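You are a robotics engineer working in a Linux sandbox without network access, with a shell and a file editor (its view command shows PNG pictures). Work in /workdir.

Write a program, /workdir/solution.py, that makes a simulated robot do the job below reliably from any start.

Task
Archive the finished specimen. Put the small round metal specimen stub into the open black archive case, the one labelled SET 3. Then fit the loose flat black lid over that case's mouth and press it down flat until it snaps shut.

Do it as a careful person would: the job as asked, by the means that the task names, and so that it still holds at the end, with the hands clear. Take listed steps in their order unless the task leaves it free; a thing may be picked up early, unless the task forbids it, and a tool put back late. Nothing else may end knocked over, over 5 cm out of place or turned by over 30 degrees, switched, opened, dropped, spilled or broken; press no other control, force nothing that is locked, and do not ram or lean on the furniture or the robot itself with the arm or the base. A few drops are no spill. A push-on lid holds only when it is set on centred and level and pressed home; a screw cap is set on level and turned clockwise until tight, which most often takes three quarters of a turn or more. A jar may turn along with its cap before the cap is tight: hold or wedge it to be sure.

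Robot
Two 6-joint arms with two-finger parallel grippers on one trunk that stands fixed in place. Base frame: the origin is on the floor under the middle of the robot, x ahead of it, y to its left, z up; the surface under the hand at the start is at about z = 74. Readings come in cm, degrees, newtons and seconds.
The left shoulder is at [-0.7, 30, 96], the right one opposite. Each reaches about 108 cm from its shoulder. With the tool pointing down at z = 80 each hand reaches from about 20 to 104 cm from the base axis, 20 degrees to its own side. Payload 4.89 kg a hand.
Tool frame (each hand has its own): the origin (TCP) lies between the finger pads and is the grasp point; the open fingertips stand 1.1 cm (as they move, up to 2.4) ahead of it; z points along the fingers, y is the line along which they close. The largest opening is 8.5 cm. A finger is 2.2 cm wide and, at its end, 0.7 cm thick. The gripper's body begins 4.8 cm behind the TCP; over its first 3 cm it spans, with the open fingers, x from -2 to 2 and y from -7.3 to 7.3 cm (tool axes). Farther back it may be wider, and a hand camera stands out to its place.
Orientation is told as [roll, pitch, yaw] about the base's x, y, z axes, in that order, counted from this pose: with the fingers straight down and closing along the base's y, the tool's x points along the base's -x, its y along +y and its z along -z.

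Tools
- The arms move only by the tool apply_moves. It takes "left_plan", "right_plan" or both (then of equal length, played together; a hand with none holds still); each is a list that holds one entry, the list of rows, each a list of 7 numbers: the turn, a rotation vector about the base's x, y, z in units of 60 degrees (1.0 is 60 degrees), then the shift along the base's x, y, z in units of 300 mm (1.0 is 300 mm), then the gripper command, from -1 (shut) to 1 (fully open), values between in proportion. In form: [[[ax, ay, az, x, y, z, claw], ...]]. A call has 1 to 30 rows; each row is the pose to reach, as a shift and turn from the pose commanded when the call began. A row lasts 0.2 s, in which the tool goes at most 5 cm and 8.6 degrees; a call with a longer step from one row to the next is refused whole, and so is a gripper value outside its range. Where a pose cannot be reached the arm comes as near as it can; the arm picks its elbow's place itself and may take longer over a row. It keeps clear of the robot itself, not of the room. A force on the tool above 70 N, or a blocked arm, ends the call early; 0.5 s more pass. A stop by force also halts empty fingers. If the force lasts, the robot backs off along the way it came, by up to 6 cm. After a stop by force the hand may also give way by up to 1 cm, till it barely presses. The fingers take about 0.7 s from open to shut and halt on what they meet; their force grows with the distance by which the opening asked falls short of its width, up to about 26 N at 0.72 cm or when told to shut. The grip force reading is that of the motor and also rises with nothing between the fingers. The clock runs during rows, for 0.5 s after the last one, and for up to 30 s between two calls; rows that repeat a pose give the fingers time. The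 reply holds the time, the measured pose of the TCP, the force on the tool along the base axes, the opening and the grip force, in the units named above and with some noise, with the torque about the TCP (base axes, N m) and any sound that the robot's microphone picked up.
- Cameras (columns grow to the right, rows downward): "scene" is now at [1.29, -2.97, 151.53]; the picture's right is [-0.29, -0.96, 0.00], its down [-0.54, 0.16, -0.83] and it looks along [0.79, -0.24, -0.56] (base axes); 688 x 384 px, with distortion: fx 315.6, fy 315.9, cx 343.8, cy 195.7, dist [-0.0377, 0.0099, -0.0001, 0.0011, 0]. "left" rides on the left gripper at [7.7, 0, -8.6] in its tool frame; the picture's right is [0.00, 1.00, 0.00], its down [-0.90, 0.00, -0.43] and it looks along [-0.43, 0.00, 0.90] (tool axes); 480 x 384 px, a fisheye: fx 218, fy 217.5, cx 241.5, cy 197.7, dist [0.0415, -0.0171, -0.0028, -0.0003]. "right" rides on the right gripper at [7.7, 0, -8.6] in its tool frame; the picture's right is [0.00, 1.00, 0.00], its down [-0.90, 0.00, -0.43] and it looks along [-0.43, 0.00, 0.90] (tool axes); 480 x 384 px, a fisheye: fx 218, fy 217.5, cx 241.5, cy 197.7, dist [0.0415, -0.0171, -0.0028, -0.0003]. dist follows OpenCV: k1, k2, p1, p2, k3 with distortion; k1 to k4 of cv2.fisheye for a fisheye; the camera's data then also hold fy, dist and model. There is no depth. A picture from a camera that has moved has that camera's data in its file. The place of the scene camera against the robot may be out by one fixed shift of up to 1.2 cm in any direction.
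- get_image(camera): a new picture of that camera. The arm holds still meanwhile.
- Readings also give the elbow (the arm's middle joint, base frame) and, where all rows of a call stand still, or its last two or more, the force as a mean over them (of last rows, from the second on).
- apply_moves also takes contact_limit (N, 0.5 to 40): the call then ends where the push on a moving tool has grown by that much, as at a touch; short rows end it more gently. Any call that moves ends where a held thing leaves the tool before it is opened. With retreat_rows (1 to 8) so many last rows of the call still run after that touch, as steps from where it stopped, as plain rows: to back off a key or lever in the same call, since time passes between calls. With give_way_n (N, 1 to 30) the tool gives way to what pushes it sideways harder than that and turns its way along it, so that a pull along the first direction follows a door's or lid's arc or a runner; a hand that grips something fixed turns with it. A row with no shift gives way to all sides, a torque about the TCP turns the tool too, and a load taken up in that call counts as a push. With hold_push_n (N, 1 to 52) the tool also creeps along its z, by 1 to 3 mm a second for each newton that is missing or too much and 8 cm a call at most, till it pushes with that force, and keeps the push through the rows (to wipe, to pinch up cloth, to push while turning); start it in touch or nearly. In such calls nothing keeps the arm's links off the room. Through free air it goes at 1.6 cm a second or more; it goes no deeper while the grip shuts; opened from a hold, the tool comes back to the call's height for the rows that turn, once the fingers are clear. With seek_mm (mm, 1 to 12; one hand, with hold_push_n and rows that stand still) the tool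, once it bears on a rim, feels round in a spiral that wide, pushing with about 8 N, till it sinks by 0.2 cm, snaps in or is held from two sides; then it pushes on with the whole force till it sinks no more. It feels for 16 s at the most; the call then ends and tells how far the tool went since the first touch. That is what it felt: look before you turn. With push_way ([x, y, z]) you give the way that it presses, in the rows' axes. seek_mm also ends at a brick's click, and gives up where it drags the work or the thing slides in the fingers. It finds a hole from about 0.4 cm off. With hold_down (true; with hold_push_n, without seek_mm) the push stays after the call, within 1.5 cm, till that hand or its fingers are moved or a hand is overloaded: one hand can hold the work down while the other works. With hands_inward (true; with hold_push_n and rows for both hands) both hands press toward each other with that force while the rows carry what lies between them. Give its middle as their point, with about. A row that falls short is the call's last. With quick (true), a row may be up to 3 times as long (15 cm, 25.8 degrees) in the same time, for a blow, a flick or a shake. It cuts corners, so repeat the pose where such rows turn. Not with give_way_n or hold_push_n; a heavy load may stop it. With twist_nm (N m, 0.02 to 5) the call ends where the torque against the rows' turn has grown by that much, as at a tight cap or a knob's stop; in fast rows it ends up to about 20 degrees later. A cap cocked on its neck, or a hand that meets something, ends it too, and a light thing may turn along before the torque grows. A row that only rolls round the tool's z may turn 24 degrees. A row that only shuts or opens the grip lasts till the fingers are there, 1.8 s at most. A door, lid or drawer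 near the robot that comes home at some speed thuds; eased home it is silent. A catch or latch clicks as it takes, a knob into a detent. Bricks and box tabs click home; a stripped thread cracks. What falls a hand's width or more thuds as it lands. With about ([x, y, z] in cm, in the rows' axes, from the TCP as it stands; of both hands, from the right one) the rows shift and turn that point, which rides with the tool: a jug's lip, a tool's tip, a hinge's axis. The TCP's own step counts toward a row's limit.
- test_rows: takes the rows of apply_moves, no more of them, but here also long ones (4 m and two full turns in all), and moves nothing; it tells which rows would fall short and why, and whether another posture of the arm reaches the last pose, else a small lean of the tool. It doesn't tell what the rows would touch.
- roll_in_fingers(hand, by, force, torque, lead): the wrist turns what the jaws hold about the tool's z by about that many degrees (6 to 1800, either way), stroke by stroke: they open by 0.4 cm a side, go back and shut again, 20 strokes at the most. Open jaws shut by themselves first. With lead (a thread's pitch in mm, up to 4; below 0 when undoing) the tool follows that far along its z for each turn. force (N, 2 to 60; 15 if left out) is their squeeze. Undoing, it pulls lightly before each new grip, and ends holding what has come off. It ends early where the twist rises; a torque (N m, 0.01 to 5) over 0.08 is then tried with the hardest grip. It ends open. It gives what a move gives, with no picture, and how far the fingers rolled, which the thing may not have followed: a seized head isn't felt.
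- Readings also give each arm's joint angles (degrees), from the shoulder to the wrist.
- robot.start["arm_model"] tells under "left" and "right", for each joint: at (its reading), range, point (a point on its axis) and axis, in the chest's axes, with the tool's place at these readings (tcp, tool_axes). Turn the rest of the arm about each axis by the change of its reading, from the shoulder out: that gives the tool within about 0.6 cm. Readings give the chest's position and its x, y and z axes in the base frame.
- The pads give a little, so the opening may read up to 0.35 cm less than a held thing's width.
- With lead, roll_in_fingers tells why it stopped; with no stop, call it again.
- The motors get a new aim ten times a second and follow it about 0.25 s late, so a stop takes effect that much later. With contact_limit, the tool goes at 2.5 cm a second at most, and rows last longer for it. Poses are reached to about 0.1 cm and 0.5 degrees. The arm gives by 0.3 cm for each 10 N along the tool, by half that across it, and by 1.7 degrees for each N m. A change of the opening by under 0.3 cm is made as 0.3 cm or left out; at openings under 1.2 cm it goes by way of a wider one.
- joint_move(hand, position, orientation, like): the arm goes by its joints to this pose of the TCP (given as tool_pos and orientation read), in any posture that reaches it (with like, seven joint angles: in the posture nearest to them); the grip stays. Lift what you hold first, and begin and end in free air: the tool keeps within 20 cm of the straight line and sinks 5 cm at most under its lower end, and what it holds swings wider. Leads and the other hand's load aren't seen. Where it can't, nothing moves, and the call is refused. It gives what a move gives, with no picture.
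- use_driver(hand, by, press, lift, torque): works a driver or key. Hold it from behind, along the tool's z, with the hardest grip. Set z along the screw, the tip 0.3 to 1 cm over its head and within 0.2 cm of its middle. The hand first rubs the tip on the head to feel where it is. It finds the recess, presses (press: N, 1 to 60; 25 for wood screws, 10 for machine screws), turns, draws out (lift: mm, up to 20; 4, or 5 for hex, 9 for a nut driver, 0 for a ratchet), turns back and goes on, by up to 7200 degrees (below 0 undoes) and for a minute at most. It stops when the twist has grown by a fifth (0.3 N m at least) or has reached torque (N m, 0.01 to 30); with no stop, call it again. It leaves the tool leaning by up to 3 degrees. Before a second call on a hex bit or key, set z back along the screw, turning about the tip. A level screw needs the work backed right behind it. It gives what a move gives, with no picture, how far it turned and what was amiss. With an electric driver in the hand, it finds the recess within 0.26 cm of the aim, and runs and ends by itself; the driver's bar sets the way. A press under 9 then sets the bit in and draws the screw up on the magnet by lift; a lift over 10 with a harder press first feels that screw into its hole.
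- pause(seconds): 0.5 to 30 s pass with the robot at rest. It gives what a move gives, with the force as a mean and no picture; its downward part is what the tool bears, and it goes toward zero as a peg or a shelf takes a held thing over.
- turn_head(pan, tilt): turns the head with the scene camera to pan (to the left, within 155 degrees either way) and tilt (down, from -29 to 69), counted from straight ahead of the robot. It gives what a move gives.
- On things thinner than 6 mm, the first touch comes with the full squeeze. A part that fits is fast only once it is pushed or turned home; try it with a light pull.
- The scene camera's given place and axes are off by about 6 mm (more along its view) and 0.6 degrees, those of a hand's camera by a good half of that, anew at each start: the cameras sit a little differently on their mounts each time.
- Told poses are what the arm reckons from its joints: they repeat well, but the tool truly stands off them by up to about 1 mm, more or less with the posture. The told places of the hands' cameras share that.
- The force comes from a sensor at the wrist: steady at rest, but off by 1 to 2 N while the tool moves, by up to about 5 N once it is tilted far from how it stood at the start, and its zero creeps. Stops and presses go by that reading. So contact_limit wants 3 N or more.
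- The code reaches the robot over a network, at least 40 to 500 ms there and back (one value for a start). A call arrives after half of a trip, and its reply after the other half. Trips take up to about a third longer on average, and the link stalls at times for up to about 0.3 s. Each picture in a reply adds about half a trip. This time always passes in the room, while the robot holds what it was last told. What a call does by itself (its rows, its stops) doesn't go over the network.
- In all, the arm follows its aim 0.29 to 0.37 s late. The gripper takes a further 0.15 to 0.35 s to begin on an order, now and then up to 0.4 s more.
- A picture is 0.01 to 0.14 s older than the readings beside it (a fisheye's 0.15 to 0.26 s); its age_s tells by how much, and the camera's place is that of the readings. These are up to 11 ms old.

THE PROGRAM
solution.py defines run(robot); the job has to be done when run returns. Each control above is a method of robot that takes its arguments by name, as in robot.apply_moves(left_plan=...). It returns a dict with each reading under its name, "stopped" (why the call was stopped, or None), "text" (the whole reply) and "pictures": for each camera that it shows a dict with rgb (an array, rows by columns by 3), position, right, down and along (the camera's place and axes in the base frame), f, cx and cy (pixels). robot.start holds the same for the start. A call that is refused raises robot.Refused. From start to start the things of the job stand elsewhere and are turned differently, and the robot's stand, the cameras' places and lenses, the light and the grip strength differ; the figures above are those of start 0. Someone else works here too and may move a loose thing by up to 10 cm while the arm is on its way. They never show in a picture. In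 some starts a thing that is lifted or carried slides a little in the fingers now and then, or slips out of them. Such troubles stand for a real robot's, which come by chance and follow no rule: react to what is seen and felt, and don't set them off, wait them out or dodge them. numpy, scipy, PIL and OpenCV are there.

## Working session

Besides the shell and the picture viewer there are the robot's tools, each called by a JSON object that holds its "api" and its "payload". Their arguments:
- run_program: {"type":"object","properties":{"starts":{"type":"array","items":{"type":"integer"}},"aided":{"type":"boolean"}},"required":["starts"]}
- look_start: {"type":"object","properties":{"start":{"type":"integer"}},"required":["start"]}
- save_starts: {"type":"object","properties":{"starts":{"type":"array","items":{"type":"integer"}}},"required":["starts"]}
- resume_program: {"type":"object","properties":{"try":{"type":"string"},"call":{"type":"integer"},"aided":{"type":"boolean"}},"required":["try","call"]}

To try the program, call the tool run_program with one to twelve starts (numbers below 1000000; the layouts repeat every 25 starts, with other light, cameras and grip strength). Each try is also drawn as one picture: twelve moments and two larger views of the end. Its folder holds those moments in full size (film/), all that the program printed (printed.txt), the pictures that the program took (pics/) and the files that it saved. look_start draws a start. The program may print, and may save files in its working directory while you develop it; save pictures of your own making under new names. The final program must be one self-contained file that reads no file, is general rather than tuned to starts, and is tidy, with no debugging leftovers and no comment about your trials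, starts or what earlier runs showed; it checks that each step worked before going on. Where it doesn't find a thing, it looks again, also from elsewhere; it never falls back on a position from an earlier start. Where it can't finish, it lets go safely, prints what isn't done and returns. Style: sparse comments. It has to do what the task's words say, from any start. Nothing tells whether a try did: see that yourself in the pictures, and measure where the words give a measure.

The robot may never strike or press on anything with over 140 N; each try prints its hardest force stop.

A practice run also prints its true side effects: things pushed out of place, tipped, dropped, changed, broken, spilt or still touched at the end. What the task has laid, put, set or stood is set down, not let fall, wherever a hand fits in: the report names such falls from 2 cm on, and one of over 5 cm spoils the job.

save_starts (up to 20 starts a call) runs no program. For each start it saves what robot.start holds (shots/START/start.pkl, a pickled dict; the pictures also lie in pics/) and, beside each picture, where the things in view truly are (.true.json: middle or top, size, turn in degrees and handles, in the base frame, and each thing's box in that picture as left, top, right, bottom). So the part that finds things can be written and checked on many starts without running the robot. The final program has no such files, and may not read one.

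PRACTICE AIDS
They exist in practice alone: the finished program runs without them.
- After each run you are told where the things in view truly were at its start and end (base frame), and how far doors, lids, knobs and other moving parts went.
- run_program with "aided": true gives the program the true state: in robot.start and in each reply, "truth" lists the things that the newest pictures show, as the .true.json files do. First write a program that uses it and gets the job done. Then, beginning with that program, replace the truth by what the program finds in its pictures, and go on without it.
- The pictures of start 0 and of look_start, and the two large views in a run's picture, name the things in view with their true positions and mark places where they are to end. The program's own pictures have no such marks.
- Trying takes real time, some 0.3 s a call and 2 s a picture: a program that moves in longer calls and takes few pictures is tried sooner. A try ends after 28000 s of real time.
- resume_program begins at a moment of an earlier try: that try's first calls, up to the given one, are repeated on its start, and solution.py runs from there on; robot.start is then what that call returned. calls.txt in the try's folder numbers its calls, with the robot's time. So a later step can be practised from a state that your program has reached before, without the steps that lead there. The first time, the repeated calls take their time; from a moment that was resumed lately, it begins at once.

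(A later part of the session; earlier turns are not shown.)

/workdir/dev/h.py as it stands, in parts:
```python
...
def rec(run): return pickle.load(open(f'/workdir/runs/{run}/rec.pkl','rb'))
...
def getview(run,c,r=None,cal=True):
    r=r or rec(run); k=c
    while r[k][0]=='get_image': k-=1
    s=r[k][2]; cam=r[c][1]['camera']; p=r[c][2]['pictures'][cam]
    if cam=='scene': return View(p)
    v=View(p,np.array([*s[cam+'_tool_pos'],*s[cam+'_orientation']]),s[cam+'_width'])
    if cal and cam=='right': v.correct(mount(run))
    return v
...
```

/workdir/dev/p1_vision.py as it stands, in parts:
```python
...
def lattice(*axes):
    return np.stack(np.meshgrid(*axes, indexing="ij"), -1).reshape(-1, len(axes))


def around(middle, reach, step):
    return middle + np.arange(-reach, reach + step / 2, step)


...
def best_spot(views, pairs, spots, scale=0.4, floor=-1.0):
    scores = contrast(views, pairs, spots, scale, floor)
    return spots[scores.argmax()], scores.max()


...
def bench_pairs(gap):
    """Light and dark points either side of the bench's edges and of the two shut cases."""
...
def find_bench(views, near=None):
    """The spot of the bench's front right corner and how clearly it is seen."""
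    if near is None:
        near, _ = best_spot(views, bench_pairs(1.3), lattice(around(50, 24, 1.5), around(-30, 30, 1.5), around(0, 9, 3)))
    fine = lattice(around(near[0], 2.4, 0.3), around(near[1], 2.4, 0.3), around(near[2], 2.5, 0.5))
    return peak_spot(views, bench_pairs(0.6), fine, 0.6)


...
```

```bash
cd /workdir/dev; sed -n 1,380p p3_job.py
```

```text
# Hand, opening, clearance wanted, and whether awkward grasps are allowed.
STUB_TRIES = (("right", 5.2, 1.5, False), ("left", 5.2, 0.8, False), ("right", 5.2, 0.6, False),
              ("left", 4.4, 0.5, True), ("right", 4.4, 0.5, True), ("left", 3.6, 0.2, True), ("right", 3.6, 0.2, True))
# Leans, rolls and offsets across the pads.
PLAIN_GRASPS = ([0, -10, 10, -20, 20, -30, -38], [0], [0])
CRAMPED_GRASPS = ([0, -10, 10, -20, 20, -30, 30, -38, 40, -45, 50, 60], [0, -10, 10], [0, -0.6, 0.6])
DRAG_WAYS = (("left", (0, 9, 0)), ("right", (-7, 0, 0)))
STUB_SPHERES = [(-0.6, 0, 2.0, 0.8), (0.6, 0, 2.0, 0.8)]
STUB_LEAN = {"left": 0, "right": -20}
STUB_LEVEL = TABLE + STUB_HEIGHT / 2
DEEP_BITES, SHALLOW_BITE, ASIDE = (2.8, 2.0, 1.2), 0.48, 2.4
# Shutting pads centre what they hold and square it up.
SQUARED_UP = (1, 0, 1, 0, 1, 0)
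GRIP_WIDTHS = {"stub": (1.5, 3.3), "lid": (6.75, 7.5)}
SIDE_VIEWS = ((2, 13, 5), (2, -13, 5), (2, 15, 9), (-2, 12, 5), (-2, -16, 12), (2, 18, 13), (-8, 16, 10))
OVERVIEWS = (((12, 22), (22, 7)), ((8, 34), (6, 12)), ((30, 14), (20, 2)))
PARKING = {"left": (12, 72, 114), "right": (12, 6, 116)}
OTHER = {"left": "right", "right": "left"}
VIEWPOINTS = (("left", 26, 58, 113), ("left", 10, 56, 104), ("left", 22, 84, 110),
              ("right", 5, 40, 104), ("right", 12, 22, 110), ("right", 14, 4, 112), ("right", 30, 8, 112))


class Mishap(Exception):
    """A step failed; the caller may look again and retry."""


class Arms:
    """Moves the hands round the known obstacles and takes their pictures."""

    def __init__(self, robot):
        self.robot, self.state = robot, robot.start
        self.opening = {hand: OPEN for hand in SIDE}
        self.load = {hand: None for hand in SIDE}
        self.mount = {hand: np.zeros(6) for hand in SIDE}
        self.bench = self.case = self.lid = self.held = self.perch = None
        self.snapped = False

    def pose(self, hand):
        return np.array([*self.state[hand + "_tool_pos"], *self.state[hand + "_orientation"]])

    def width(self, hand):
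        return self.state[hand + "_width"]

    def look(self, camera):
        picture = self.robot.get_image(camera=camera)["pictures"][camera]
        if camera == "scene":
            return View(picture)
        view = View(picture, self.pose(camera), self.width(camera))
        view.correct(self.mount[camera])
        return view

    def boxes(self, *without, above=TABLE):
        boxes = {name: (self.bench, *box) for name, box in FIXTURES.items()}
        if self.case is not None:
            boxes["case"] = slab(spot_of(self.case), TABLE, RIM + LID_THICK)
        if self.lid is not None:
            boxes["lid"] = slab(spot_of(self.lid), self.lid[2] - LID_THICK, self.lid[2])
        return [box for name, box in boxes.items() if name not in without and box[2][2] > above + 0.3]

    def shape(self, hand):
        spheres = hand_spheres(self.width(hand))
        if self.load[hand] == "stub":
            return np.vstack([spheres, STUB_SPHERES])
        if self.load[hand] == "lid":
            edges = place(self.held, lattice(np.linspace(-8.1, 8.1, 7), [-3.2, 3.2], [-0.3])) @ FINGERS_DOWN
            return np.vstack([spheres, np.column_stack([edges, np.full(len(edges), 0.5)])])
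        return spheres

    def choose(self, hand, poses, costs=0.0, shape=None, need=0.8, above=TABLE):
        """The pose with the best balance of clearance and cost, or None if none is clear."""
        gaps = clearance(hand, np.array(poses), self.shape(hand) if shape is None else shape, self.boxes(above=above))
        return pick(poses, gaps, costs, need)

    def play(self, hand, poses, **options):
        start = self.pose(hand)
        turns = Rotation.from_matrix(attitude(poses) @ attitude(start).T).as_rotvec(degrees=True)
        claw = np.full(len(poses), 2 * self.opening[hand] / OPEN - 1)
        rows = np.column_stack([turns / 60, (poses[:, :3] - start[:3]) / 30, claw])
        reply = self.state = self.robot.apply_moves(**{hand + "_plan": [rows.tolist()]}, **options)
        self.snapped |= "snap" in str(reply.get("heard"))
        load = self.load[hand]
        if load and reply["stopped"]:
            self.state = self.robot.pause(seconds=1.0)
        if load and not GRIP_WIDTHS[load][0] < self.width(hand) < GRIP_WIDTHS[load][1]:
            self.load[hand] = None
            self.dropped(load, start, self.pose(hand))
            raise Mishap(f"the {load} slipped out of the {hand} hand")
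        if "leant on" in reply["text"]:
            raise Mishap(f"the {hand} arm touched something")
        return reply

    def dropped(self, thing, before, after):
        """Told when a load has left the hand somewhere between these two poses."""

    def move(self, hand, *corners):
        """Go through the corner poses in straight lines, easing off at each."""
        for way in (corners, corners[-1:]):
            start = self.pose(hand)
            rows = np.concatenate([eased(a, b) for a, b in zip((start, *way), way)])
            for poses in np.array_split(rows, (len(rows) + 29) // 30):
                start = self.pose(hand)
                if self.play(hand, poses)["stopped"] or np.linalg.norm(self.state[hand + "_contact_force"]) > 10:
                    self.perch = self.perch or (hand, start)
                    raise Mishap(f"the {hand} arm met something on its way")
            if stride(self.pose(hand), corners[-1]) < 0.6:
                return
        raise Mishap(f"the {hand} arm did not get where it was sent")

    def plan(self, hand, goal):
        return route(hand, self.pose(hand), goal, self.shape(hand), self.boxes(), self.bench, bool(self.load[hand]))

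    def first_in_reach(self, hand, stages, shape, boxes, costs, need):
        """The best first-stage pose that is clear at every stage and has a way to its last one, or None."""
        gaps = np.full(len(costs), np.inf)
        for poses in stages:
            clear = gaps > need
            if clear.any():
                gaps[clear] = np.minimum(gaps[clear], clearance(hand, poses[clear], shape, boxes))
        order = np.argsort(costs - np.minimum(gaps, 3.0))
        return next((stages[0][i] for i in order[gaps[order] > need][:5] if self.plan(hand, stages[-1][i]) is not None), None)

    def travel(self, hand, goal):
        if goal is None or self.choose(hand, [goal], need=0.0) is None:
            raise Mishap(f"no clear pose for the {hand} hand")
        self.perch, way = None, self.plan(hand, goal)
        if way is None:
            raise Mishap(f"no clear way for the {hand} hand")
        for corner in way:
            self.move(hand, corner)
        self.perch = hand, goal

    def back_off(self):
        """Return to where the last planned way ended, which is in free air."""
        perch, self.perch = self.perch, None
        if perch is not None and stride(self.pose(perch[0]), perch[1]) > 0.6:
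            self.move(*perch)

    def settle(self, hand, goal, tolerance):
        for _ in range(4):
            self.move(hand, goal)
            if np.linalg.norm(self.pose(hand)[:2] - goal[:2]) < tolerance:
                break

    def feel(self, hand, goal, step=0.25):
        """Go slowly to the goal and tell whether a touch ended the move first."""
        start = self.pose(hand)
        poses = between(start, goal, min(30, int(stride(start, goal) / step) + 1))
        return bool(self.play(hand, poses, contact_limit=3.5)["stopped"])

    def stay(self, hand, rows, **options):
        return self.play(hand, np.array([self.pose(hand)] * rows), **options)

    def fingers(self, hand, opening):
        if opening != self.opening[hand]:
            self.opening[hand], self.load[hand] = opening, None
            self.stay(hand, 2)

    def grasp(self, hand, thing):
        before = self.opening[hand]
        self.fingers(hand, 0.0)
        low, high = GRIP_WIDTHS[thing]
        if not low < self.width(hand) < high:
            self.fingers(hand, before)
            raise Mishap(f"the {hand} hand missed the {thing}")
        self.load[hand] = thing

    def hover(self, hand, point, yaw=None):
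        """Bring the hand to a viewpoint, or as near to it as the arm and the room allow."""
        offsets = lattice([0, -4, -8, -14], [0, -4, 4], [0, 3, 7, 14])
        poses = [pose_at(point + offset, self.bench[2] if yaw is None else yaw) for offset in offsets]
        self.travel(hand, self.choose(hand, poses, 0.2 * np.abs(offsets).sum(1), None if self.load[hand] else hand_spheres(OPEN)))
        if not self.load[hand]:
            self.fingers(hand, OPEN)
        return self.look(hand)

    def park(self, hand):
        self.travel(hand, pose_at(at(self.bench, *PARKING[hand]), self.bench[2]))


def grip_on_lid(x, lean, bite):
    """The hand's pose in the lid's frame, holding it at x with the fingertips this far below its top."""
    depth = bite - corner_drop(lean)
    return backed(pose_at((x - max(depth - 0.3, -0.6) * np.tan(np.radians(lean)), 0, -depth), 0, lean), tip_reach(WIDTH))


def grips_on_stub(stub, opening, options):
    """Poses round the stub for rows of (yaw, lean, roll, offset), with the fingertips just above what it lies on."""
    yaw, lean, roll, offset = options.T
    ahead = offset - np.clip(0.018 * lean, -0.7, 0.7)
    height = 0.12 + corner_drop(lean) + (opening / 2 + 0.7) * np.abs(np.sin(np.radians(roll)))
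    tips = stub + np.column_stack([ahead * np.cos(np.radians(yaw)), ahead * np.sin(np.radians(yaw)), height - STUB_HEIGHT / 2])
    return backed(np.column_stack([tips, roll, lean, yaw]), tip_reach(2 * STUB_RADIUS))


def pick(options, gaps, costs, need):
    merit = np.where(gaps > need, np.minimum(gaps, 3.0) - costs, -np.inf)
    return options[merit.argmax()] if np.isfinite(merit.max()) else None


class Job(Arms):
    def __init__(self, robot):
        super().__init__(robot)
        self.stub = self.lost_at = self.lid_home = None
        self.letdowns = []
        self.stored = self.raised = self.released = False

    def dropped(self, thing, before, after):
        poses = compose(np.array([before, after]), self.held)
        log("LOST", thing, local(self.bench, poses[1, :3]))
        if thing == "stub":
            self.lost_at = poses[1, :3]
            self.released = (np.abs(local(spot_of(self.case), poses[:, :3])[:, :2]) < [LENGTH / 2 - 1, WIDTH / 2 - 1]).all()
        elif same_place(poses[1], self.case, 4.0):
            self.lid = pose_at((*poses[1, :2], RIM + LID_THICK), poses[1, 5])

    def locate_bench(self):
        views = [self.look(camera) for camera in ("scene", "left", "right")]
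        for pan in (0, -25, 25, None):
            bench, score = find_bench(views)
            if score > 0.15:
                self.bench = bench
                return views
            if pan is not None:
                self.state = self.robot.turn_head(pan=pan, tilt=42)
                views[0] = self.look("scene")
        raise Mishap("the bench was not found")

    def survey(self):
        views = self.locate_bench()
        for hand in SIDE:
            if self.pose(hand)[2] < 119:
                self.move(hand, shifted(self.pose(hand), UP * (120 - self.pose(hand)[2])))
        left = self.hover("left", at(self.bench, *VIEWPOINTS[0][1:]))
        right = self.overview(OVERVIEWS[0])
        self.bench, score = find_bench([left] + right, self.bench)
        spot = find_case(right + views[:1], self.bench)
        self.case = pose_at((*spot[:2], RIM), spot[2])
        log("bench", self.bench, score, "case", self.case)
        self.calibrate(right[1])
        for view in right:
            view.correct(self.mount["right"])
        self.bench, _ = find_bench(right, self.bench)
        self.lid = find_lid(right, self.bench)
        stub, score = self.spot_stub(left)
        self.stub = stub if score > 0.3 else None
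        log("bench", self.bench, "lid", self.lid)

    def overview(self, points):
        return [self.hover("right", at(self.bench, x, y, 116)) for x, y in points]

    def look_into_case(self, first=10):
        """Measure the case from straight above its mouth."""
        for height in (first, 10, 14, 7):
            yaw = wrap(self.case[5], 180)
            view = self.hover("right", at((*self.case[:2], yaw), 3, 0, RIM + height), yaw)
            case = measure_case(view, self.bench, self.case)
            log("into", case)
            if case is None:
                spot = find_case([view, self.hover("right", at(self.bench, 20, 10, 116))], self.bench)
                self.case = pose_at((*spot[:2], RIM), spot[2])
                continue
            steady, self.case = np.linalg.norm(case[:2] - self.case[:2]) < 1.5, case
            if steady:
                return view
        raise Mishap("the open case was not found")

    def calibrate(self, far):
        """Find the right camera's mounting error from views of the rim with the wrist turned."""
        views = [self.look_into_case()]
        for side in (-90, 90):
            poses = [pose_at(at((*self.case[:2], self.case[5] + side), 5, 0, RIM + z), wrap(self.case[5] + side)) for z in (9, 13, 18)]
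            pose = self.choose("right", poses, np.arange(3) * 0.3, need=1.5)
            if pose is not None and abs(pose[5]) < 135:
                self.travel("right", pose)
                views.append(self.look("right"))
        yaw = wrap(self.case[5], 180)
        views.append(self.hover("right", at((*self.case[:2], yaw), 2, 12, RIM + 7), yaw))
        case, error = fit_face(views + [far], self.case, CASE_LEEWAY, True, calibrate=True)
        log("calibrated", len(views), case, error)
        if case is not None:
            self.case, self.mount["right"] = case, error

    def spot_stub(self, view, expected=None, reach=BENCH_SPAN):
        """The likeliest stub in the view, lying any way up, and its score, which is raised near the expected place."""
        surfaces = [(self.bench, (0, 0, 0), (BENCH_DEPTH, BENCH_SPAN, TABLE), 0), (self.bench, *FIXTURES["shut cases"])]
        surfaces += [] if self.lid is None else [slab(spot_of(self.lid), TABLE, self.lid[2])]
        best = None, 0.0
        for surface in surfaces:
            for *point, score in stub_candidates(view, surface, self.boxes(above=surface[2][2]), expected, reach):
                if expected is not None:
                    score *= np.interp(np.linalg.norm((point - expected)[:2]), [5, 10], [1.3, 1])
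                if score > best[1] and sum(np.linalg.norm(point - other) < 1.5 for other in self.letdowns) < 2:
                    best = np.array(point), score
        log("spot stub", *best)
        return best

    def search_stub(self):
        """Look round from where the stub was last known; None if there is no sign of it."""
        viewpoints = [(hand, at(self.bench, *point)) for hand, *point in VIEWPOINTS]
        if self.lost_at is not None:
            hand = "left" if local(self.bench, self.lost_at)[1] > 44 else "right"
            viewpoints.append((hand, np.array([*self.lost_at[:2], TABLE + 26])))
            viewpoints.sort(key=lambda item: np.linalg.norm((item[1] - self.lost_at)[:2]))
        best = None, 0.35 if self.released else 0.19
        for hand, point in viewpoints:
            self.park(OTHER[hand])
            best = max(best, self.spot_stub(self.hover(hand, point), self.lost_at), key=lambda item: item[1])
            if best[1] > 0.35:
                break
        return best[0]

    def find_stub(self):
        """Look for the stub in the case, if it has been lifted that high, and then round the bench."""
        if self.raised:
            self.stored = any(stub_shows_inside(self.look_into_case(height), self.case) for height in (10, 5, 7))
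            if self.stored:
                return
            self.search_lid()
        self.stub = self.search_stub()
        if self.stub is None and not self.released:
            raise Mishap("the stub was not found")
        if self.stub is None:
            print("The stub does not show in the dark case, but it left the hand in its mouth and lies nowhere else.")
            self.stored = True

    def stub_grasp(self):
        """The hand to take the stub with, its pose and its opening, or None; roomy and plain grasps come first."""
        boxes, rim = self.boxes(above=self.stub[2] - STUB_HEIGHT / 2), self.stub + circle(STUB_RADIUS, 0.4)[::6]
        right_of_binder = local(self.bench, self.stub)[1] < FIXTURES["binder"][0][1]
        for hand, opening, need, cramped in sorted(STUB_TRIES, key=lambda item: right_of_binder and item[0] == "left"):
            options = lattice(around(0, 135, 15), *(CRAMPED_GRASPS if cramped else PLAIN_GRASPS))
            stages = [backed(grips_on_stub(self.stub, opening, options), back) for back in (0, 2, 4, 6)]
            eyes = stages[-1][:, None, :3] + (tool_axes(stages[-1]) @ HAND_CAMERA)[:, None]
            costs = np.abs(options - [0, STUB_LEAN[hand], 0, 0]) @ [0.003, 0.035, 0.06, 0.8]
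            costs += 0.1 * np.maximum(-30 - options[:, 1], 0) + 4 * np.any([screened(eyes, rim, box) for box in boxes], 0).mean(1)
            grasp = self.first_in_reach(hand, stages, hand_spheres(opening), boxes, costs, need)
            if grasp is not None:
                return hand, grasp, opening
        return None

    def stub_drag(self):
        """The hand to slide the stub out of a nook with, its pose on the stub's top and the shift."""
        options = lattice(around(0, 54, 9), np.arange(-30, 61, 6), around(0, 90, 15), [0, 0.6])
        poses = np.pad(options[:, :3], ((0, 0), (3, 0)))
        corners = place(poses, lattice([-1.1, 1.1], [-0.7, 0.7], [-tip_reach(0)]))
        lowness = np.exp(-corners[..., 2:] / 0.1)
        poses[:, :3] = self.stub + UP * STUB_HEIGHT / 2 - (lowness * corners).sum(1) / lowness.sum(1)
        poses[:, 0] += options[:, 3]
        costs, boxes = np.abs(options) @ [0.01, 0.02, 0.005, 0.8], self.boxes()
        for hand, way in DRAG_WAYS:
            way = turn(UP * self.bench[2]) @ way
            track = between(self.stub, self.stub + way, 6)
            if min(box_distance(track, box).min() for box in boxes) < 1.1 or local(self.bench, track)[-1, 0] < 4:
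                continue
            stages = [shifted(poses, share * way + rise * UP) for share, rise in ((0, 0), (0, 0.7), (0.3, 0), (0.3, 1.5), (1, 3.5))]
            touch = self.first_in_reach(hand, stages, hand_spheres(0), boxes, costs, 0.2)
            if touch is not None:
                return hand, touch, way
        self.forget_stub()
        raise Mishap("no hand can get at the stub")

    def drag_stub(self):
        """Slide the upright stub into the open, pressing lightly on its top with shut fingertips."""
        hand, touch, way = self.stub_drag()
        log("drag", hand, touch)
        self.park(OTHER[hand])
        self.fingers(hand, 0.0)
        self.travel(hand, shifted(touch, way + 3.5 * UP))
        seen = upright_stub(self.look(hand), self.stub)
        log("drag ring", seen)
        if seen is None:
            self.forget_stub()
            raise Mishap("the stub does not stand where it was seen")
        touch, self.stub = shifted(touch, seen - self.stub - 0.04 * way), seen
        self.letdowns.append(seen)
        if self.feel(hand, shifted(touch, 0.7 * UP), 0.4) or not self.feel(hand, shifted(touch, -0.5 * UP), 0.1):
            raise Mishap("the fingers did not get onto the stub")
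        start = self.pose(hand)
```

```bash
cd /workdir/dev; sed -n 380,740p p3_job.py; cat h.py ed.py sm.py lg.sh show.py t41.py
```

```text
        start = self.pose(hand)
        self.play(hand, between(start, shifted(start, way), 25), hold_push_n=3, push_way=[0, 0, -1])
        self.stub = seen + way
        self.back_off()

    def forget_stub(self):
        self.letdowns.append(self.stub)
        self.stub, self.lost_at = None, self.stub

    def measure_stub(self, hand):
        view = self.look(hand)
        if not self.mount[hand].any():
            self.mount[hand] = mounting_error(view.lens, view.tool, view.width)
            view.correct(self.mount[hand])
        seen = upright_stub(view, self.stub)
        log("ring", seen, self.mount[hand][:3])
        if seen is None:
            seen, score = self.spot_stub(view, self.stub, 12)
            if score < 0.23:
                self.forget_stub()
                raise Mishap("the stub is not where it was seen")
        return seen

    def pick_stub(self):
        for _ in range(4):
            choice = self.stub_grasp()
            if choice is None:
                return self.drag_stub()
            hand, grasp, opening = choice
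            self.park(OTHER[hand])
            self.fingers(hand, opening)
            self.travel(hand, backed(grasp, 6))
            seen = self.measure_stub(hand)
            shift, self.stub = seen - self.stub, seen
            grasp = shifted(grasp, shift)
            if np.linalg.norm(shift) < 0.8 and self.choose(hand, [grasp], need=0.1, above=seen[2] - STUB_HEIGHT / 2) is not None:
                break
        else:
            self.forget_stub()
            raise Mishap("the stub does not stay in one place")
        self.move(hand, backed(grasp, 3.6))
        self.letdowns.append(self.stub)
        if self.feel(hand, grasp, 0.4) and stride(self.pose(hand), grasp) > 0.5:
            raise Mishap("a finger met something beside the stub")
        self.grasp(hand, "stub")
        self.held = compose(inverse(grasp), pose_at(self.stub, grasp[5])) * SQUARED_UP
        self.stub, self.perch, self.letdowns = None, None, []
        self.raised = self.released = False
        lifted = self.choose(hand, [shifted(grasp, 1.5 * UP)], need=1.0)
        self.move(hand, backed(grasp, 4) if lifted is None else lifted)

    def set_down(self, hand, places, costs=0.0):
        """Lower the load at the best of these places until it touches, and let go. Gives its pose there."""
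        goal = self.choose(hand, [shifted(compose(place, inverse(self.held)), 1.5 * UP) for place in places], costs)
        self.travel(hand, goal)
        if not self.feel(hand, shifted(goal, -2.4 * UP), 0.15):
            raise Mishap(f"the {self.load[hand]} did not touch down")
        self.fingers(hand, min(self.width(hand) + 2, OPEN))
        self.perch, left = None, compose(self.pose(hand), self.held)
        self.move(hand, backed(self.pose(hand), 6))
        return left

    def set_stub_down(self, hand):
        """Set the stub down in front of the binder, where both hands reach it."""
        options = lattice([8.0, 6.0], [45.0, 48.0], [0, -30, -60, -90, 30, 60, 90])
        places = [pose_at(at(self.bench, x, y, STUB_LEVEL), yaw) for x, y, yaw in options]
        costs = 0.003 * np.abs(options[:, 2] - self.pose(hand)[5]) + 0.1 * (options[:, 1] - options[:, 0])
        self.stub = np.array([*self.set_down(hand, places, costs)[:2], STUB_LEVEL])

    def insertion(self):
        """The deepest clear pose in the case, with the fingers closing along its length."""
        tilts = [0, -4, 4, -8, 8, -12, 12]
        options = lattice([-90, 90], tilts, tilts, [0, 1.5, 3, 4.5, 6], [0, -1, 1, -2.5, 2.5])
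        poses = np.array([pose_at(at(spot_of(self.case), along, 0, RIM - 3 + rise + 0.07 * max(abs(pitch), abs(roll))),
                                  wrap(self.case[5] + side), pitch, roll) for side, pitch, roll, rise, along in options])
        poses = backed(poses, -4.4)
        costs = 0.06 * np.abs(options[:, 1:3]).sum(1) + 0.35 * options[:, 3] + 0.2 * np.abs(options[:, 4]) + 0.001 * options[:, 0]
        shape, gaps = np.vstack([hand_spheres(3.6), STUB_SPHERES]), []
        for back in (0, 3, 6, 10):
            stage = backed(poses, back)
            fits = (clearance("right", stage, shape, walls(spot_of(self.case))) > 0.55) & (np.abs(poses[:, 5]) < 135)
            gaps.append(np.where(fits, clearance("right", stage, shape, self.boxes("case")), -9))
        goal = pick(poses, 2.5 * np.min(gaps, 0), costs, 0.0)
        if goal is None:
            raise Mishap("the hand cannot get into the case")
        return goal

    def case_is_steady(self):
        case = measure_case(self.look("right"), self.bench, self.case)
        log("case check", case)
        if case is None:
            return False
        steady = same_place(case, self.case, 0.4)
        if not steady:
            self.case = case
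        return steady

    def level_way(self, top):
        """Corner poses that keep the stub level: those low to a free spot near the case, and those up and across."""
        # A level stub that slips out stays where it lands; a tilted one rolls away.
        if self.pose("right")[2] > RIM:
            return [], []
        end, shape = compose(top, self.held)[:3], self.shape("right")
        points = place(self.bench, lattice(np.arange(6, 19, 2), np.arange(6, 33, 2), [TABLE + STAND_HEIGHT]))
        room = np.min([box_distance(points, box) for box in self.boxes()], 0)
        costs = 0.2 * np.linalg.norm(points[:, :2] - end[:2], axis=1) - np.interp(room, [0, 3.5, 5.5], [-5, 3.5, 5.5])
        options = [(cost + 0.015 * abs(yaw - top[5]), *point[:2], yaw) for point, cost in zip(points, costs)
                   for yaw in (top[5], top[5] / 2, 0, -top[5] / 2)]
        need = min(1.0, clearance("right", top, shape, self.boxes())[0] - 0.2)
        for _, x, y, yaw in sorted(options)[:200]:
            stops = [compose(pose_at(point, yaw), inverse(self.held)) for point in ((x, y, TABLE + 7), (x, y, end[2]), end)]
            poses = np.concatenate([stops[:1]] + [between(a, b, 20) for a, b in zip(stops, stops[1:] + [top])])
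            if clearance("right", poses, shape, self.boxes()).min() > need:
                way = self.plan("right", stops[0])
                if way is not None and all(corner[2] < stops[0][2] + 1 for corner in way):
                    return way, stops[1:]
        return [], []

    def insert_stub(self):
        goal = self.insertion()
        top = backed(goal, RIM + 7 - goal[2])
        log("insertion", goal)
        low, high = self.level_way(top)
        for corner in low:
            self.move("right", corner)
        self.raised = True
        if high:
            self.move("right", *high)
        self.travel("right", top)
        if not self.case_is_steady():
            self.look_into_case()
            raise Mishap("the case is not where it was seen")
        if self.feel("right", backed(goal, RIM + 1.5 - goal[2]), 0.5):
            raise Mishap("the hand met the rim")
        if mouth_shows(self.look("right"), self.case) < 0.7:
            raise Mishap("the hand is not in the case's mouth")
        self.feel("right", goal, 0.4)
        self.fingers("right", 3.6)
        self.released, self.lost_at = True, goal[:3]
        self.back_off()

    def store_stub(self):
        for _ in range(10):
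            if self.load["left"]:
                self.set_stub_down("left")
            elif self.load["right"]:
                self.insert_stub()
            elif self.stub is not None:
                self.pick_stub()
            else:
                self.find_stub()
            if self.stored:
                return
        raise Mishap("the stub is not in the case yet")

    def seat(self):
        return pose_at((*self.case[:2], RIM + LID_THICK), wrap(self.case[5], 180))

    def search_lid(self):
        for points in OVERVIEWS:
            self.lid = find_lid(self.overview(points), self.bench)
            if self.lid is not None:
                return

    def view_lid(self, near, reach):
        """The lid's pose as seen from straight above where it is thought to lie, or None."""
        yaw = wrap(near[5], 180)
        view = self.hover("right", at((*near[:2], yaw), 1.5, 0, near[2] + 7), yaw)
        bare = near[2] > RIM and mouth_shows(view, self.case) > 0.75
        lid = None if bare else fit_lid([view], near, reach)
        log("lid", lid, None if lid is None else compose(inverse(self.seat()), lid), mouth_shows(view, self.case))
        return None if lid is None else pose_at(lid[:3], wrap(lid[5], 180))

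    def measure_lid(self):
        self.lid = self.view_lid(self.lid, 3.0)
        if self.lid is None:
            raise Mishap("the lid is not where it was seen")
        if self.lid_home is None:
            self.lid_home = self.lid

    def lid_grip(self, bites, targets):
        """The hand's pose in the lid's frame and the target to lay the lid at, chosen for room at both ends."""
        choices, gaps, costs = [], [], []
        for bite in bites:
            options = lattice(np.arange(0, -37, -4), [0, -1, -2, -3])
            grips = np.array([grip_on_lid(x, pitch, bite) for pitch, x in options])
            here = clearance("right", compose(self.lid, grips), hand_spheres(OPEN), self.boxes("lid", above=self.lid[2] - bite + 0.3))
            for rank, target in enumerate(targets):
                there = clearance("right", compose(target, grips), hand_spheres(WIDTH + 0.4), self.boxes("lid", "case", above=target[2] - bite + 0.3))
                choices += [(grip, target) for grip in grips]
                gaps += list(np.minimum(np.minimum(here + 0.2, there), 1.3))
                costs += list(options @ [-0.02, -0.25] - 0.8 * bite + 0.04 * rank)
        choice = pick(choices, np.array(gaps), np.array(costs), 0.4)
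        log("grip", choice, max(gaps))
        if choice is None:
            raise Mishap("the hand has no room to take the lid")
        return choice

    def take_lid(self, grip):
        grasp = compose(self.lid, grip)
        above = shifted(grasp, (2.3 - min(grip[2], 1.5)) * UP)
        self.travel("right", shifted(above, 1.5 * UP))
        self.settle("right", above, 0.15)
        lid, self.lid = self.lid, None
        if self.feel("right", grasp) and stride(self.pose("right"), grasp) > 0.4:
            raise Mishap("a finger met something beside the lid")
        self.grasp("right", "lid")
        self.held, self.perch = compose(inverse(self.pose("right")), lid) * SQUARED_UP, None

    def lid_poses(self, offsets):
        """Clear poses that hold the lid level and in line with the case, at these offsets from its seat."""
        for offset in offsets:
            pose = compose(compose(self.seat(), pose_at(offset)), inverse(self.held))
            if self.choose("right", [pose], need=0.5) is not None:
                yield pose

    def watch_case(self):
        """Look past the held lid; if the case has been moved, measure it anew from two viewpoints."""
        views = []
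        for pose in self.lid_poses(SIDE_VIEWS):
            self.travel("right", pose)
            view = self.look("right")
            view.held_lid = compose(view.tool, self.held)
            case = measure_case(view, self.bench, self.case)
            log("side", case)
            if case is None:
                continue
            if same_place(case, self.case, 0.5):
                both = fit_face(views + [view], case, CASE_LEEWAY, True)[0] if views else self.case
                self.case = case if both is None else both
                return
            self.case, views = case, [view]
        raise Mishap("the case was not seen beside the lid")

    def lay_lid(self, target, height):
        """Lower the lid onto the rim from this height and let go."""
        goal = compose(target, inverse(self.held))
        self.settle("right", shifted(goal, height * UP), 0.07)
        self.perch = "right", shifted(goal, (height + 2) * UP)
        if not self.feel("right", shifted(goal, -0.7 * UP), 0.1):
            raise Mishap("the lid did not meet the case")
        log("seat", self.pose("right") - goal)
        self.fingers("right", WIDTH + 0.4)
        self.lid = target
        self.back_off()

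    def weigh(self):
        self.state = self.robot.pause(seconds=1.5)
        return -self.state["right_contact_force"][2]

    def put_lid_back(self):
        """Return the lid to where it first lay, unless it proves to be fast on the case."""
        self.take_lid(self.lid_grip([SHALLOW_BITE], [self.lid_home])[0])
        start, tare = self.pose("right"), self.weigh()
        self.move("right", shifted(start, 0.8 * UP))
        log("weight", self.weigh() - tare)
        if self.weigh() - tare > 2.0 and start[2] > RIM:
            self.snapped = True
            return self.lay_lid(self.seat(), 0.8)
        self.move("right", shifted(start, 3 * UP))
        self.lid = self.set_down("right", [self.lid_home])

    def fetch_lid(self):
        """Carry the lid in a deep grip and lay it on the rim a little aside, with one finger in the mouth."""
        self.look_into_case()
        self.measure_lid()
        if self.lid[2] < self.lid_home[2] - 1:
            self.put_lid_back()
            self.measure_lid()
        bites = [bite for bite in (*DEEP_BITES, SHALLOW_BITE) if self.lid[2] - bite > TABLE + 0.1]
        grip, target = self.lid_grip(bites, [compose(self.seat(), pose_at((x, y, 0))) for x in (0, -2, -4) for y in (ASIDE, -ASIDE)])
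        offset, rise = compose(inverse(self.seat()), target), target[2] + 5 - self.lid[2]
        self.take_lid(grip)
        self.move("right", shifted(self.pose("right"), 3.5 * UP))
        self.travel("right", shifted(self.pose("right"), (rise - 3.5) * UP))
        self.watch_case()
        self.travel("right", next(self.lid_poses([offset[:3] + 4.5 * UP]), None))
        self.lay_lid(compose(self.seat(), offset), 3.0)

    def centre_lid(self):
        """Take the lid by the very fingertips, which stay above the rim, and shift it onto its seat."""
        self.take_lid(self.lid_grip([SHALLOW_BITE], [self.seat()])[0])
        self.move("right", shifted(self.pose("right"), 0.6 * UP))
        self.lay_lid(self.seat(), 0.6)

    def press_lid(self):
        """Press on the lid's middle with shut fingers, harder each time, until it snaps."""
        options = lattice([0, -1, -2, -3], [0, -3, -6, -9], [0, -3, -6])
        poses = [backed(compose(self.lid, pose_at((x, 0, 2), 0, pitch, roll)), tip_reach(0)) for x, pitch, roll in options]
        self.fingers("right", 0.0)
        self.travel("right", self.choose("right", poses, np.abs(options) @ [0.5, 0.15, 0.25], above=self.lid[2]))
        if not self.feel("right", shifted(self.pose("right"), -2.6 * UP), 0.15):
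            self.lid = None
            raise Mishap("the fingers did not meet the lid")
        for force in (20, 34, 50):
            if not self.snapped:
                self.stay("right", 6, hold_push_n=force, push_way=[0, 0, -1])
        self.stay("right", 6, hold_push_n=1.5, push_way=[0, 0, -1])
        self.back_off()

    def shut_case(self):
        if self.load["right"]:
            self.lid = self.set_down("right", [self.seat() if self.snapped else self.lid_home])
        if self.snapped:
            return
        if self.lid is None:
            self.lid = self.view_lid(self.seat(), 6.0)
        if self.lid is None:
            self.search_lid()
        if self.lid is None:
            raise Mishap("the lid was not found")
        if self.lid[2] < RIM:
            self.fetch_lid()
        self.measure_lid()
        for _ in range(2):
            if not same_place(self.lid, self.case, 0.3):
                self.centre_lid()
                self.measure_lid()
        if not same_place(self.lid, self.case, 0.5):
            raise Mishap("the lid does not lie square on the case")
        self.press_lid()
        if not self.snapped:
            self.measure_lid()
            self.put_lid_back()
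        if not self.snapped:
            raise Mishap("the lid did not snap")

    def withdraw(self):
        """Set down what is still held and take both hands out of the way."""
        for hand in SIDE:
            if self.load[hand] == "stub":
                self.set_stub_down(hand)
            elif self.load[hand] == "lid":
                self.set_down(hand, [self.lid_home])
            if self.bench is not None:
                self.park(hand)

    def attempt(self, step, tries):
        for _ in range(tries):
            try:
                self.back_off()
                step()
                return True
            except (Mishap, self.robot.Refused) as trouble:
                log("MISHAP", trouble)
                print(f"Trouble: {trouble}.")
        return False


def run(robot):
    job = Job(robot)
    if job.attempt(job.survey, 3) and job.attempt(job.store_stub, 16):
        job.attempt(job.shut_case, 8)
    if not job.attempt(job.withdraw, 3):
        print("Not done: the hands are not back out of the way.")
    if not job.stored:
        print("Not done: the stub is not in the case.")
    print("Done: the stub is in the case and the lid has snapped shut." if job.snapped else "Not done: the lid is not fitted.")
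exec(open('/workdir/dev/p1_vision.py').read()); exec(open('/workdir/dev/p2_model.py').read()); exec(open('/workdir/dev/p3_job.py').read())
from cam import truth, save
import pickle,time,re,glob
def log(*a): print(*a)
np.set_printoptions(precision=2,suppress=True,linewidth=200)
def rec(run): return pickle.load(open(f'/workdir/runs/{run}/rec.pkl','rb'))
def mount(run):
    m=re.search(r'calibrated.*\] \[(.*)\]',open(f'/workdir/runs/{run}/log.txt').read())
    return np.array(m.group(1).split(),float) if m else np.zeros(6)
def getview(run,c,r=None,cal=True):
    r=r or rec(run); k=c
    while r[k][0]=='get_image': k-=1
    s=r[k][2]; cam=r[c][1]['camera']; p=r[c][2]['pictures'][cam]
    if cam=='scene': return View(p)
    v=View(p,np.array([*s[cam+'_tool_pos'],*s[cam+'_orientation']]),s[cam+'_width'])
    if cal and cam=='right': v.correct(mount(run))
    return v
def draw(view,faces,s=2,pts=None):
    im=cv2.resize((255*(view.lens['rgb']/255.)**.6).astype(np.uint8),None,fx=s,fy=s,interpolation=cv2.INTER_CUBIC)
    for f,col in zip(faces,((255,0,0),(0,255,0),(0,128,255))):
        if f is None: continue
        u,v,_=view.pixels(place(f,outline(0,0,0.7)[0]))
        for a,b in zip(u,v): cv2.circle(im,(int(a*s+s/2),int(b*s+s/2)),1,col,-1)
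    return im
class F:
    def __init__(s,n): s.n=n; s.s=open(n).read()
    def rep(s,a,b):
        assert s.s.count(a)==1,(s.s.count(a),a)
        s.s=s.s.replace(a,b); s.w()
    def cut(s,a,b,new):
        i=s.s.index(a); j=s.s.index(b,i) if b else len(s.s); s.s=s.s[:i]+new+s.s[j:]; s.w()
    def w(s): open(s.n,'w').write(s.s)
V,M,J=F('p1_vision.py'),F('p2_model.py'),F('p3_job.py')
# one-line summaries of runs: sm.py prefix
import sys,glob,re,pickle,numpy as np
for d in sorted(glob.glob(f'/workdir/runs/{sys.argv[1]}_start*'),key=lambda p:int(p.split('start')[-1])):
    if not glob.glob(d+'/log.txt'): continue
    L=open(d+'/log.txt').read().split('\n'); out=[]; t0=None; dist=0; last=None
    for l in L:
        m=re.match(r'\s+#(\d+) t([\d.]+) (\w*) ([lr]) \[(.*?)\] \[(.*?)\] w([\d.]+) g([\d.-]+)',l)
        if m and m[3]=='':
            p=np.array(eval(m[5])); w=float(m[7]); g=float(m[8]); t=float(m[2])
            if t0 is not None: dist+=np.linalg.norm(p-last)
            if 'left the tool' in l: out.append(f'SLIP#{m[1]} {m[4]} {t-t0:.1f}s {dist:.0f}cm'); t0=None
            elif g>15 and w>1.4:
                if t0 is None: t0=t; dist=0
            else: t0=None
            last=p
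            if 'snap' in l: out.append('snap '+re.search(r'F\[.*?\]',l)[0].split()[-1][:-1])
        if l.startswith('LOST'): out[-1:]=[(out[-1] if out else '')+' '+re.sub(r'\s+',' ',l[5:])]
        if l.startswith('MISHAP') and 'slipped' not in l: out.append('!'+l[7:])
        if l.startswith('seat'): out.append(re.sub(r'\s+',' ',l))
        if l.startswith('Traceback'): out.append('CRASH')
    print(d.split('/')[-1],'; '.join(out))
# lg.sh run [from [to]] : compact log
awk -v a=${2:-0} -v b=${3:-9999} '/^ *#[0-9]/{n=substr($1,2)+0} n>=a&&n<=b' /workdir/runs/$1/log.txt | grep -v ' image \(left\|right\)$XXX' | sed -e 's/, / /g; s/  */ /g; s/the force on the tool changed by as much.*/TOUCH/; s/stopped in row/row/; s/(\(left\|right\) hand)://; s/\[.contact_limit.\]/CL/' | cut -c1-170
import sys,pickle,cv2,numpy as np
# show.py run:call[:cam] ...
ims=[]
for a in sys.argv[1:]:
    a=a.split(':'); r=pickle.load(open(f'/workdir/runs/{a[0]}/rec.pkl','rb'))
    for c in a[1].split(','):
        P=r[int(c)][2]['pictures']; p=P[a[2]] if len(a)>2 else list(P.values())[0]
        im=(255*(p['rgb']/255.)**.6).astype(np.uint8)[...,::-1]; im=cv2.resize(im,(600,480),interpolation=cv2.INTER_CUBIC)
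        cv2.putText(im,f'{a[0]}:{c}',(2,14),0,.5,(0,255,255)); ims.append(im)
n=3 if len(ims)>4 or len(ims)==3 else 2
while len(ims)%n: ims.append(0*ims[0])
cv2.imwrite('/workdir/pics/o.png',np.vstack([np.hstack(ims[i:i+n]) for i in range(0,len(ims),n)]))
from h import *
ims=[]
for run,cs,p in (('036_start5',(77,81,88,95,99,102),(66.4,43.8)),('036_start10',(88,92,95),(74.5,31.6)),('024_start10',(82,),(61,7)),('031_start22',(35,38),(64,-24))):
    r=rec(run)
    for c in cs:
        if r[c][0]!='get_image': continue
        v=getview(run,c,r); xs,ys=around(p[0],5,0.1),around(p[1],5,0.1)
        P=lattice(xs,ys,[75.3]).reshape(101,101,3); plan=v.sample(P,np.log(v.grey+0.06*v.bright))
        dx,dy=np.gradient(cv2.GaussianBlur(plan,(5,5),1.3).astype(float),0.1); st=structure(dx,dy)
        s=outline_scores(plan); raw=s/np.maximum(np.interp(st,[.1,.32],[0,1]),1e-3)
        i,j=np.unravel_index(raw[38:63,38:63].argmax(),(25,25)); i+=38;j+=38
        f=np.nan_to_num(plan,nan=np.nanmedian(plan)); dog=cv2.GaussianBlur(f,(0,0),25)-cv2.GaussianBlur(f,(0,0),9)
        print(run,c,'d',round(np.linalg.norm(v.eye-P[50,50])),'off',(i-50)/10,(j-50)/10,'raw %.2f st %.2f dog %.3f'%(raw[i,j],st[i,j],dog[i,j]))
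        ims.append(cv2.resize(np.nan_to_num(((plan-np.nanmedian(plan))*300+150).clip(0,255)).astype(np.uint8),(202,202)))
while len(ims)%6: ims.append(0*ims[0])
cv2.imwrite('/workdir/pics/o.png',np.vstack([np.hstack(ims[i:i+6]) for i in range(0,len(ims),6)]))
```

```bash
cd /workdir; ls shots | tr '\n' ' '; echo; ls runs | tr '\n' ' '; echo; df -h /workdir | tail -1; nproc; free -g | head -2; cat dev/lay.py; python3 -c "
import pickle; L=pickle.load(open('/workdir/dev/layouts.pkl','rb')); print(type(L)); 
for k in list(L)[:2]: print(k, L[k] if isinstance(L,dict) else '')"
```

```text
0 1 10 11 12 13 14 15 16 17 18 19 2 20 21 22 23 24 25 26 27 28 29 3 30 31 32 33 34 35 36 37 38 39 4 40 41 42 43 44 45 46 47 48 49 5 50 51 52 53 54 55 56 57 58 59 6 60 61 62 63 64 7 8 9 
004_start4 005_start4 006_start4 007_start4 008_start4 009_start4 012_start4 013_start0 014_start0 014_start11 014_start3 015_start11 016_start11 017_start13 018_start0 018_start1 018_start11 018_start5 019_start0 019_start1 019_start2 019_start3 019_start4 019_start5 020_start12 020_start9 021_start0 021_start11 021_start22 021_start7 022_start0 022_start10 022_start12 022_start13 022_start2 022_start5 022_start6 022_start7 022_start8 022_start9 023_start0 024_start0 024_start10 024_start12 024_start16 024_start20 024_start23 024_start5 024_start6 025_start10 025_start2 025_start5 026_start10 026_start13 026_start2 027_start10 027_start13 028_start0 028_start10 028_start13 028_start16 028_start2 028_start5 029_start0 029_start10 029_start13 029_start16 029_start2 029_start5 030_start20 030_start7 031_start1 031_start10 031_start12 031_start19 031_start22 031_start4 031_start5 031_start7 032_start7 033_start7 034_start1 034_start5 034_start7 035_start5 036_start10 036_start13 036_start2 036_start5 
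/dev/vda        252G  3.4G   78G   5% /
2
               total        used        free      shared  buff/cache   available
Mem:               3           0           3           0           0           3
from h import *
out={}
for s in range(25):
    T=None
    for k in (s,s+25,s+50):
        try: T=truth(k); break
        except Exception as e: pass
    bench=np.array([*T['corner'].round(),0.]); case=pose_at((*T['case'][:2],RIM),T['case'][2]); stub=T['stub']
    out[s]=bench,case,stub
    print(s,bench[:2],'case',np.array([*(case[:2]-bench[:2]),case[5]]),'stub',stub[:2]-bench[:2])
pickle.dump(out,open('layouts.pkl','wb'))
im=np.full((5*330,5*380,3),255,np.uint8)
for s,(bench,case,stub) in out.items():
    o=np.array([(s%5)*380+300,(s//5)*330+260])
    def px(p): p=np.atleast_2d(p)[:,:2]-bench[:2]; return (o+np.column_stack([-p[:,1],-p[:,0]])*4).astype(np.int32)
    def box(spot,lo,hi,c): cv2.polylines(im,[px(place(spot,[(lo[0],lo[1],0),(hi[0],lo[1],0),(hi[0],hi[1],0),(lo[0],hi[1],0)]))],True,c)
    box(bench,(0,0),(45,73),(150,150,150))
    for n in ('binder','shut cases','stand','cable'): box(bench,*FIXTURES[n][:2],(0,0,0))
    box(*slab(spot_of(case),0,1)[:3],(0,0,255)); box(*slab(np.array([*at(bench,10,22,0)[:2],0]),0,1)[:3],(255,0,0))
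    cv2.circle(im,tuple(px(stub)[0].tolist()),5,(0,128,0)); cv2.putText(im,str(s),tuple((o+[-280,-190]).tolist()),0,.6,(0,0,0))
cv2.imwrite('/workdir/pics/o.png',im)
<class 'dict'>
0 (array([ 44., -27.,   0.]), array([ 75. , -17.4,  92.4,   0. ,   0. ,   0. ]), array([84.7, 21.2, 74.9]))
1 (array([ 44., -32.,   0.]), array([ 73. , -26.3,  92.4,   0. ,   0. ,  -6. ]), array([76.8, 12.2, 74.9]))
```

```bash
cd /workdir/dev; cat > t43.py <<'EOF'
from h import *
L=pickle.load(open('layouts.pkl','rb'))
import sys
for d in sorted(glob.glob('/workdir/runs/0[23][1-9]_start*')):
    run=d.split('/')[-1]
    if run[:3] not in ('024','029','031','034'): continue
    try: r=rec(run)
    except Exception: continue
    s=int(run.split('start')[1]); B=L[s%25][0]
    idx=[i for i,x in enumerate(r) if x[0]=='get_image'][:6]
    V=[getview(run,i,r,cal=False) for i in idx]
    t=time.time(); b0,s0=find_bench(V[:3]); t0=time.time()-t
    b1,s1=find_bench(V[3:6],b0)
    t=time.time()
    n,_=best_spot(V[3:6],bench_pairs(1.3),lattice(around(b0[0],7.5,1.5),around(b0[1],7.5,1.5),around(b0[2],6,3)))
    b2,s2=find_bench(V[3:6],n); t1=time.time()-t
    print(run,b0-B,round(s0,2),'|',b1-B,round(s1,2),'|',b2-B,round(s2,2),round(t0,1),round(t1,1))
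EOF
python3 t43.py
```

```text
024_start0 [ 0.32 -0.46  0.42] 0.48 | [-0.06 -0.43  0.16] 0.38 | [-0.06 -0.43  0.16] 0.38 0.7 0.2
024_start10 [ 3.35 -0.05  1.11] 0.19 | [ 1.02 -1.81  3.08] 0.22 | [-0.37 -0.33 -0.09] 0.35 0.6 0.2
024_start12 [ 0.18  0.34 -0.74] 0.34 | [-0.13 -0.28  0.04] 0.35 | [-0.73  0.52 -1.27] 0.27 0.5 0.2
024_start16 [ 2.51 -0.22  0.31] 0.24 | [ 0.11 -0.26  0.35] 0.35 | [-0.21  0.02 -0.21] 0.37 0.5 0.2
024_start20 [ 1.16 -0.62  0.63] 0.26 | [-0.53 -0.43 -0.18] 0.35 | [-0.53 -0.43 -0.18] 0.35 0.5 0.2
024_start23 [ 2.32 -0.96  0.81] 0.28 | [ 0.09 -0.21 -0.13] 0.34 | [ 0.09 -0.21 -0.13] 0.34 0.6 0.2
024_start5 [ 0.41 -0.57  0.13] 0.39 | [ 0.43 -1.    0.15] 0.38 | [ 0.43 -1.    0.15] 0.38 0.6 0.2
024_start6 [ 3.34 -1.34  1.07] 0.25 | [ 0.94 -1.94  2.18] 0.27 | [-0.2  -0.84 -0.34] 0.38 0.5 0.2
029_start0 [ 0.32 -0.46  0.42] 0.47 | [-0.05 -0.47  0.19] 0.39 | [-0.05 -0.47  0.19] 0.39 0.6 0.2
029_start10 [ 3.35 -0.06  1.11] 0.19 | [ 1.02 -1.83  3.1 ] 0.23 | [-0.38 -0.3  -0.1 ] 0.36 0.6 0.2
029_start13 [-0.06 -0.26 -0.1 ] 0.4 | [ 0.09 -0.28  0.07] 0.34 | [ 0.09 -0.28  0.07] 0.34 0.5 0.2
029_start16 [ 2.51 -0.22  0.31] 0.24 | [ 0.11 -0.31  0.42] 0.34 | [-0.23  0.   -0.2 ] 0.37 0.6 0.2
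029_start2 [ 1.44 -1.13  1.02] 0.3 | [ 0.31 -0.88  0.12] 0.38 | [ 0.31 -0.88  0.12] 0.38 0.6 0.2
031_start1 [ 0.21 -0.55  0.37] 0.5 | [ 0.21 -0.79  0.38] 0.39 | [ 0.21 -0.79  0.38] 0.39 0.5 0.2
031_start10 [ 3.35 -0.05  1.11] 0.19 | [ 1.01 -1.83  3.09] 0.23 | [-0.38 -0.31 -0.1 ] 0.36 0.6 0.2
031_start12 [ 0.18  0.33 -0.74] 0.34 | [-0.13 -0.28  0.02] 0.35 | [-0.72  0.49 -1.24] 0.27 0.5 0.2
031_start19 [ 2.37 -0.38  0.63] 0.25 | [0.32 0.   0.2 ] 0.37 | [0.32 0.   0.2 ] 0.37 0.6 0.2
031_start22 [ 0.51 -1.    0.03] 0.35 | [ 0.   -0.2  -0.04] 0.32 | [-0.22 -0.03 -0.56] 0.32 0.6 0.2
031_start4 [-0.03 -0.59 -0.08] 0.42 | [ 0.14 -0.61  0.02] 0.39 | [ 0.14 -0.61  0.02] 0.39 0.6 0.2
031_start5 [ 0.41 -0.57  0.13] 0.39 | [ 0.47 -0.99  0.19] 0.38 | [ 0.47 -0.99  0.19] 0.38 0.5 0.2
031_start7 [ 0.15 -0.79 -0.19] 0.38 | [-0.51 -0.36 -0.66] 0.36 | [-0.59 -0.29 -0.82] 0.36 0.5 0.2
034_start1 [ 0.2  -0.54  0.37] 0.5 | [ 0.22 -0.75  0.39] 0.38 | [ 0.22 -0.75  0.39] 0.38 0.6 0.2
034_start5 [ 0.41 -0.57  0.13] 0.39 | [ 0.45 -0.98  0.18] 0.38 | [ 0.45 -0.98  0.18] 0.38 0.6 0.2
034_start7 [ 0.15 -0.79 -0.19] 0.38 | [-0.52 -0.37 -0.66] 0.36 | [-0.6  -0.29 -0.82] 0.36 0.5 0.2
```

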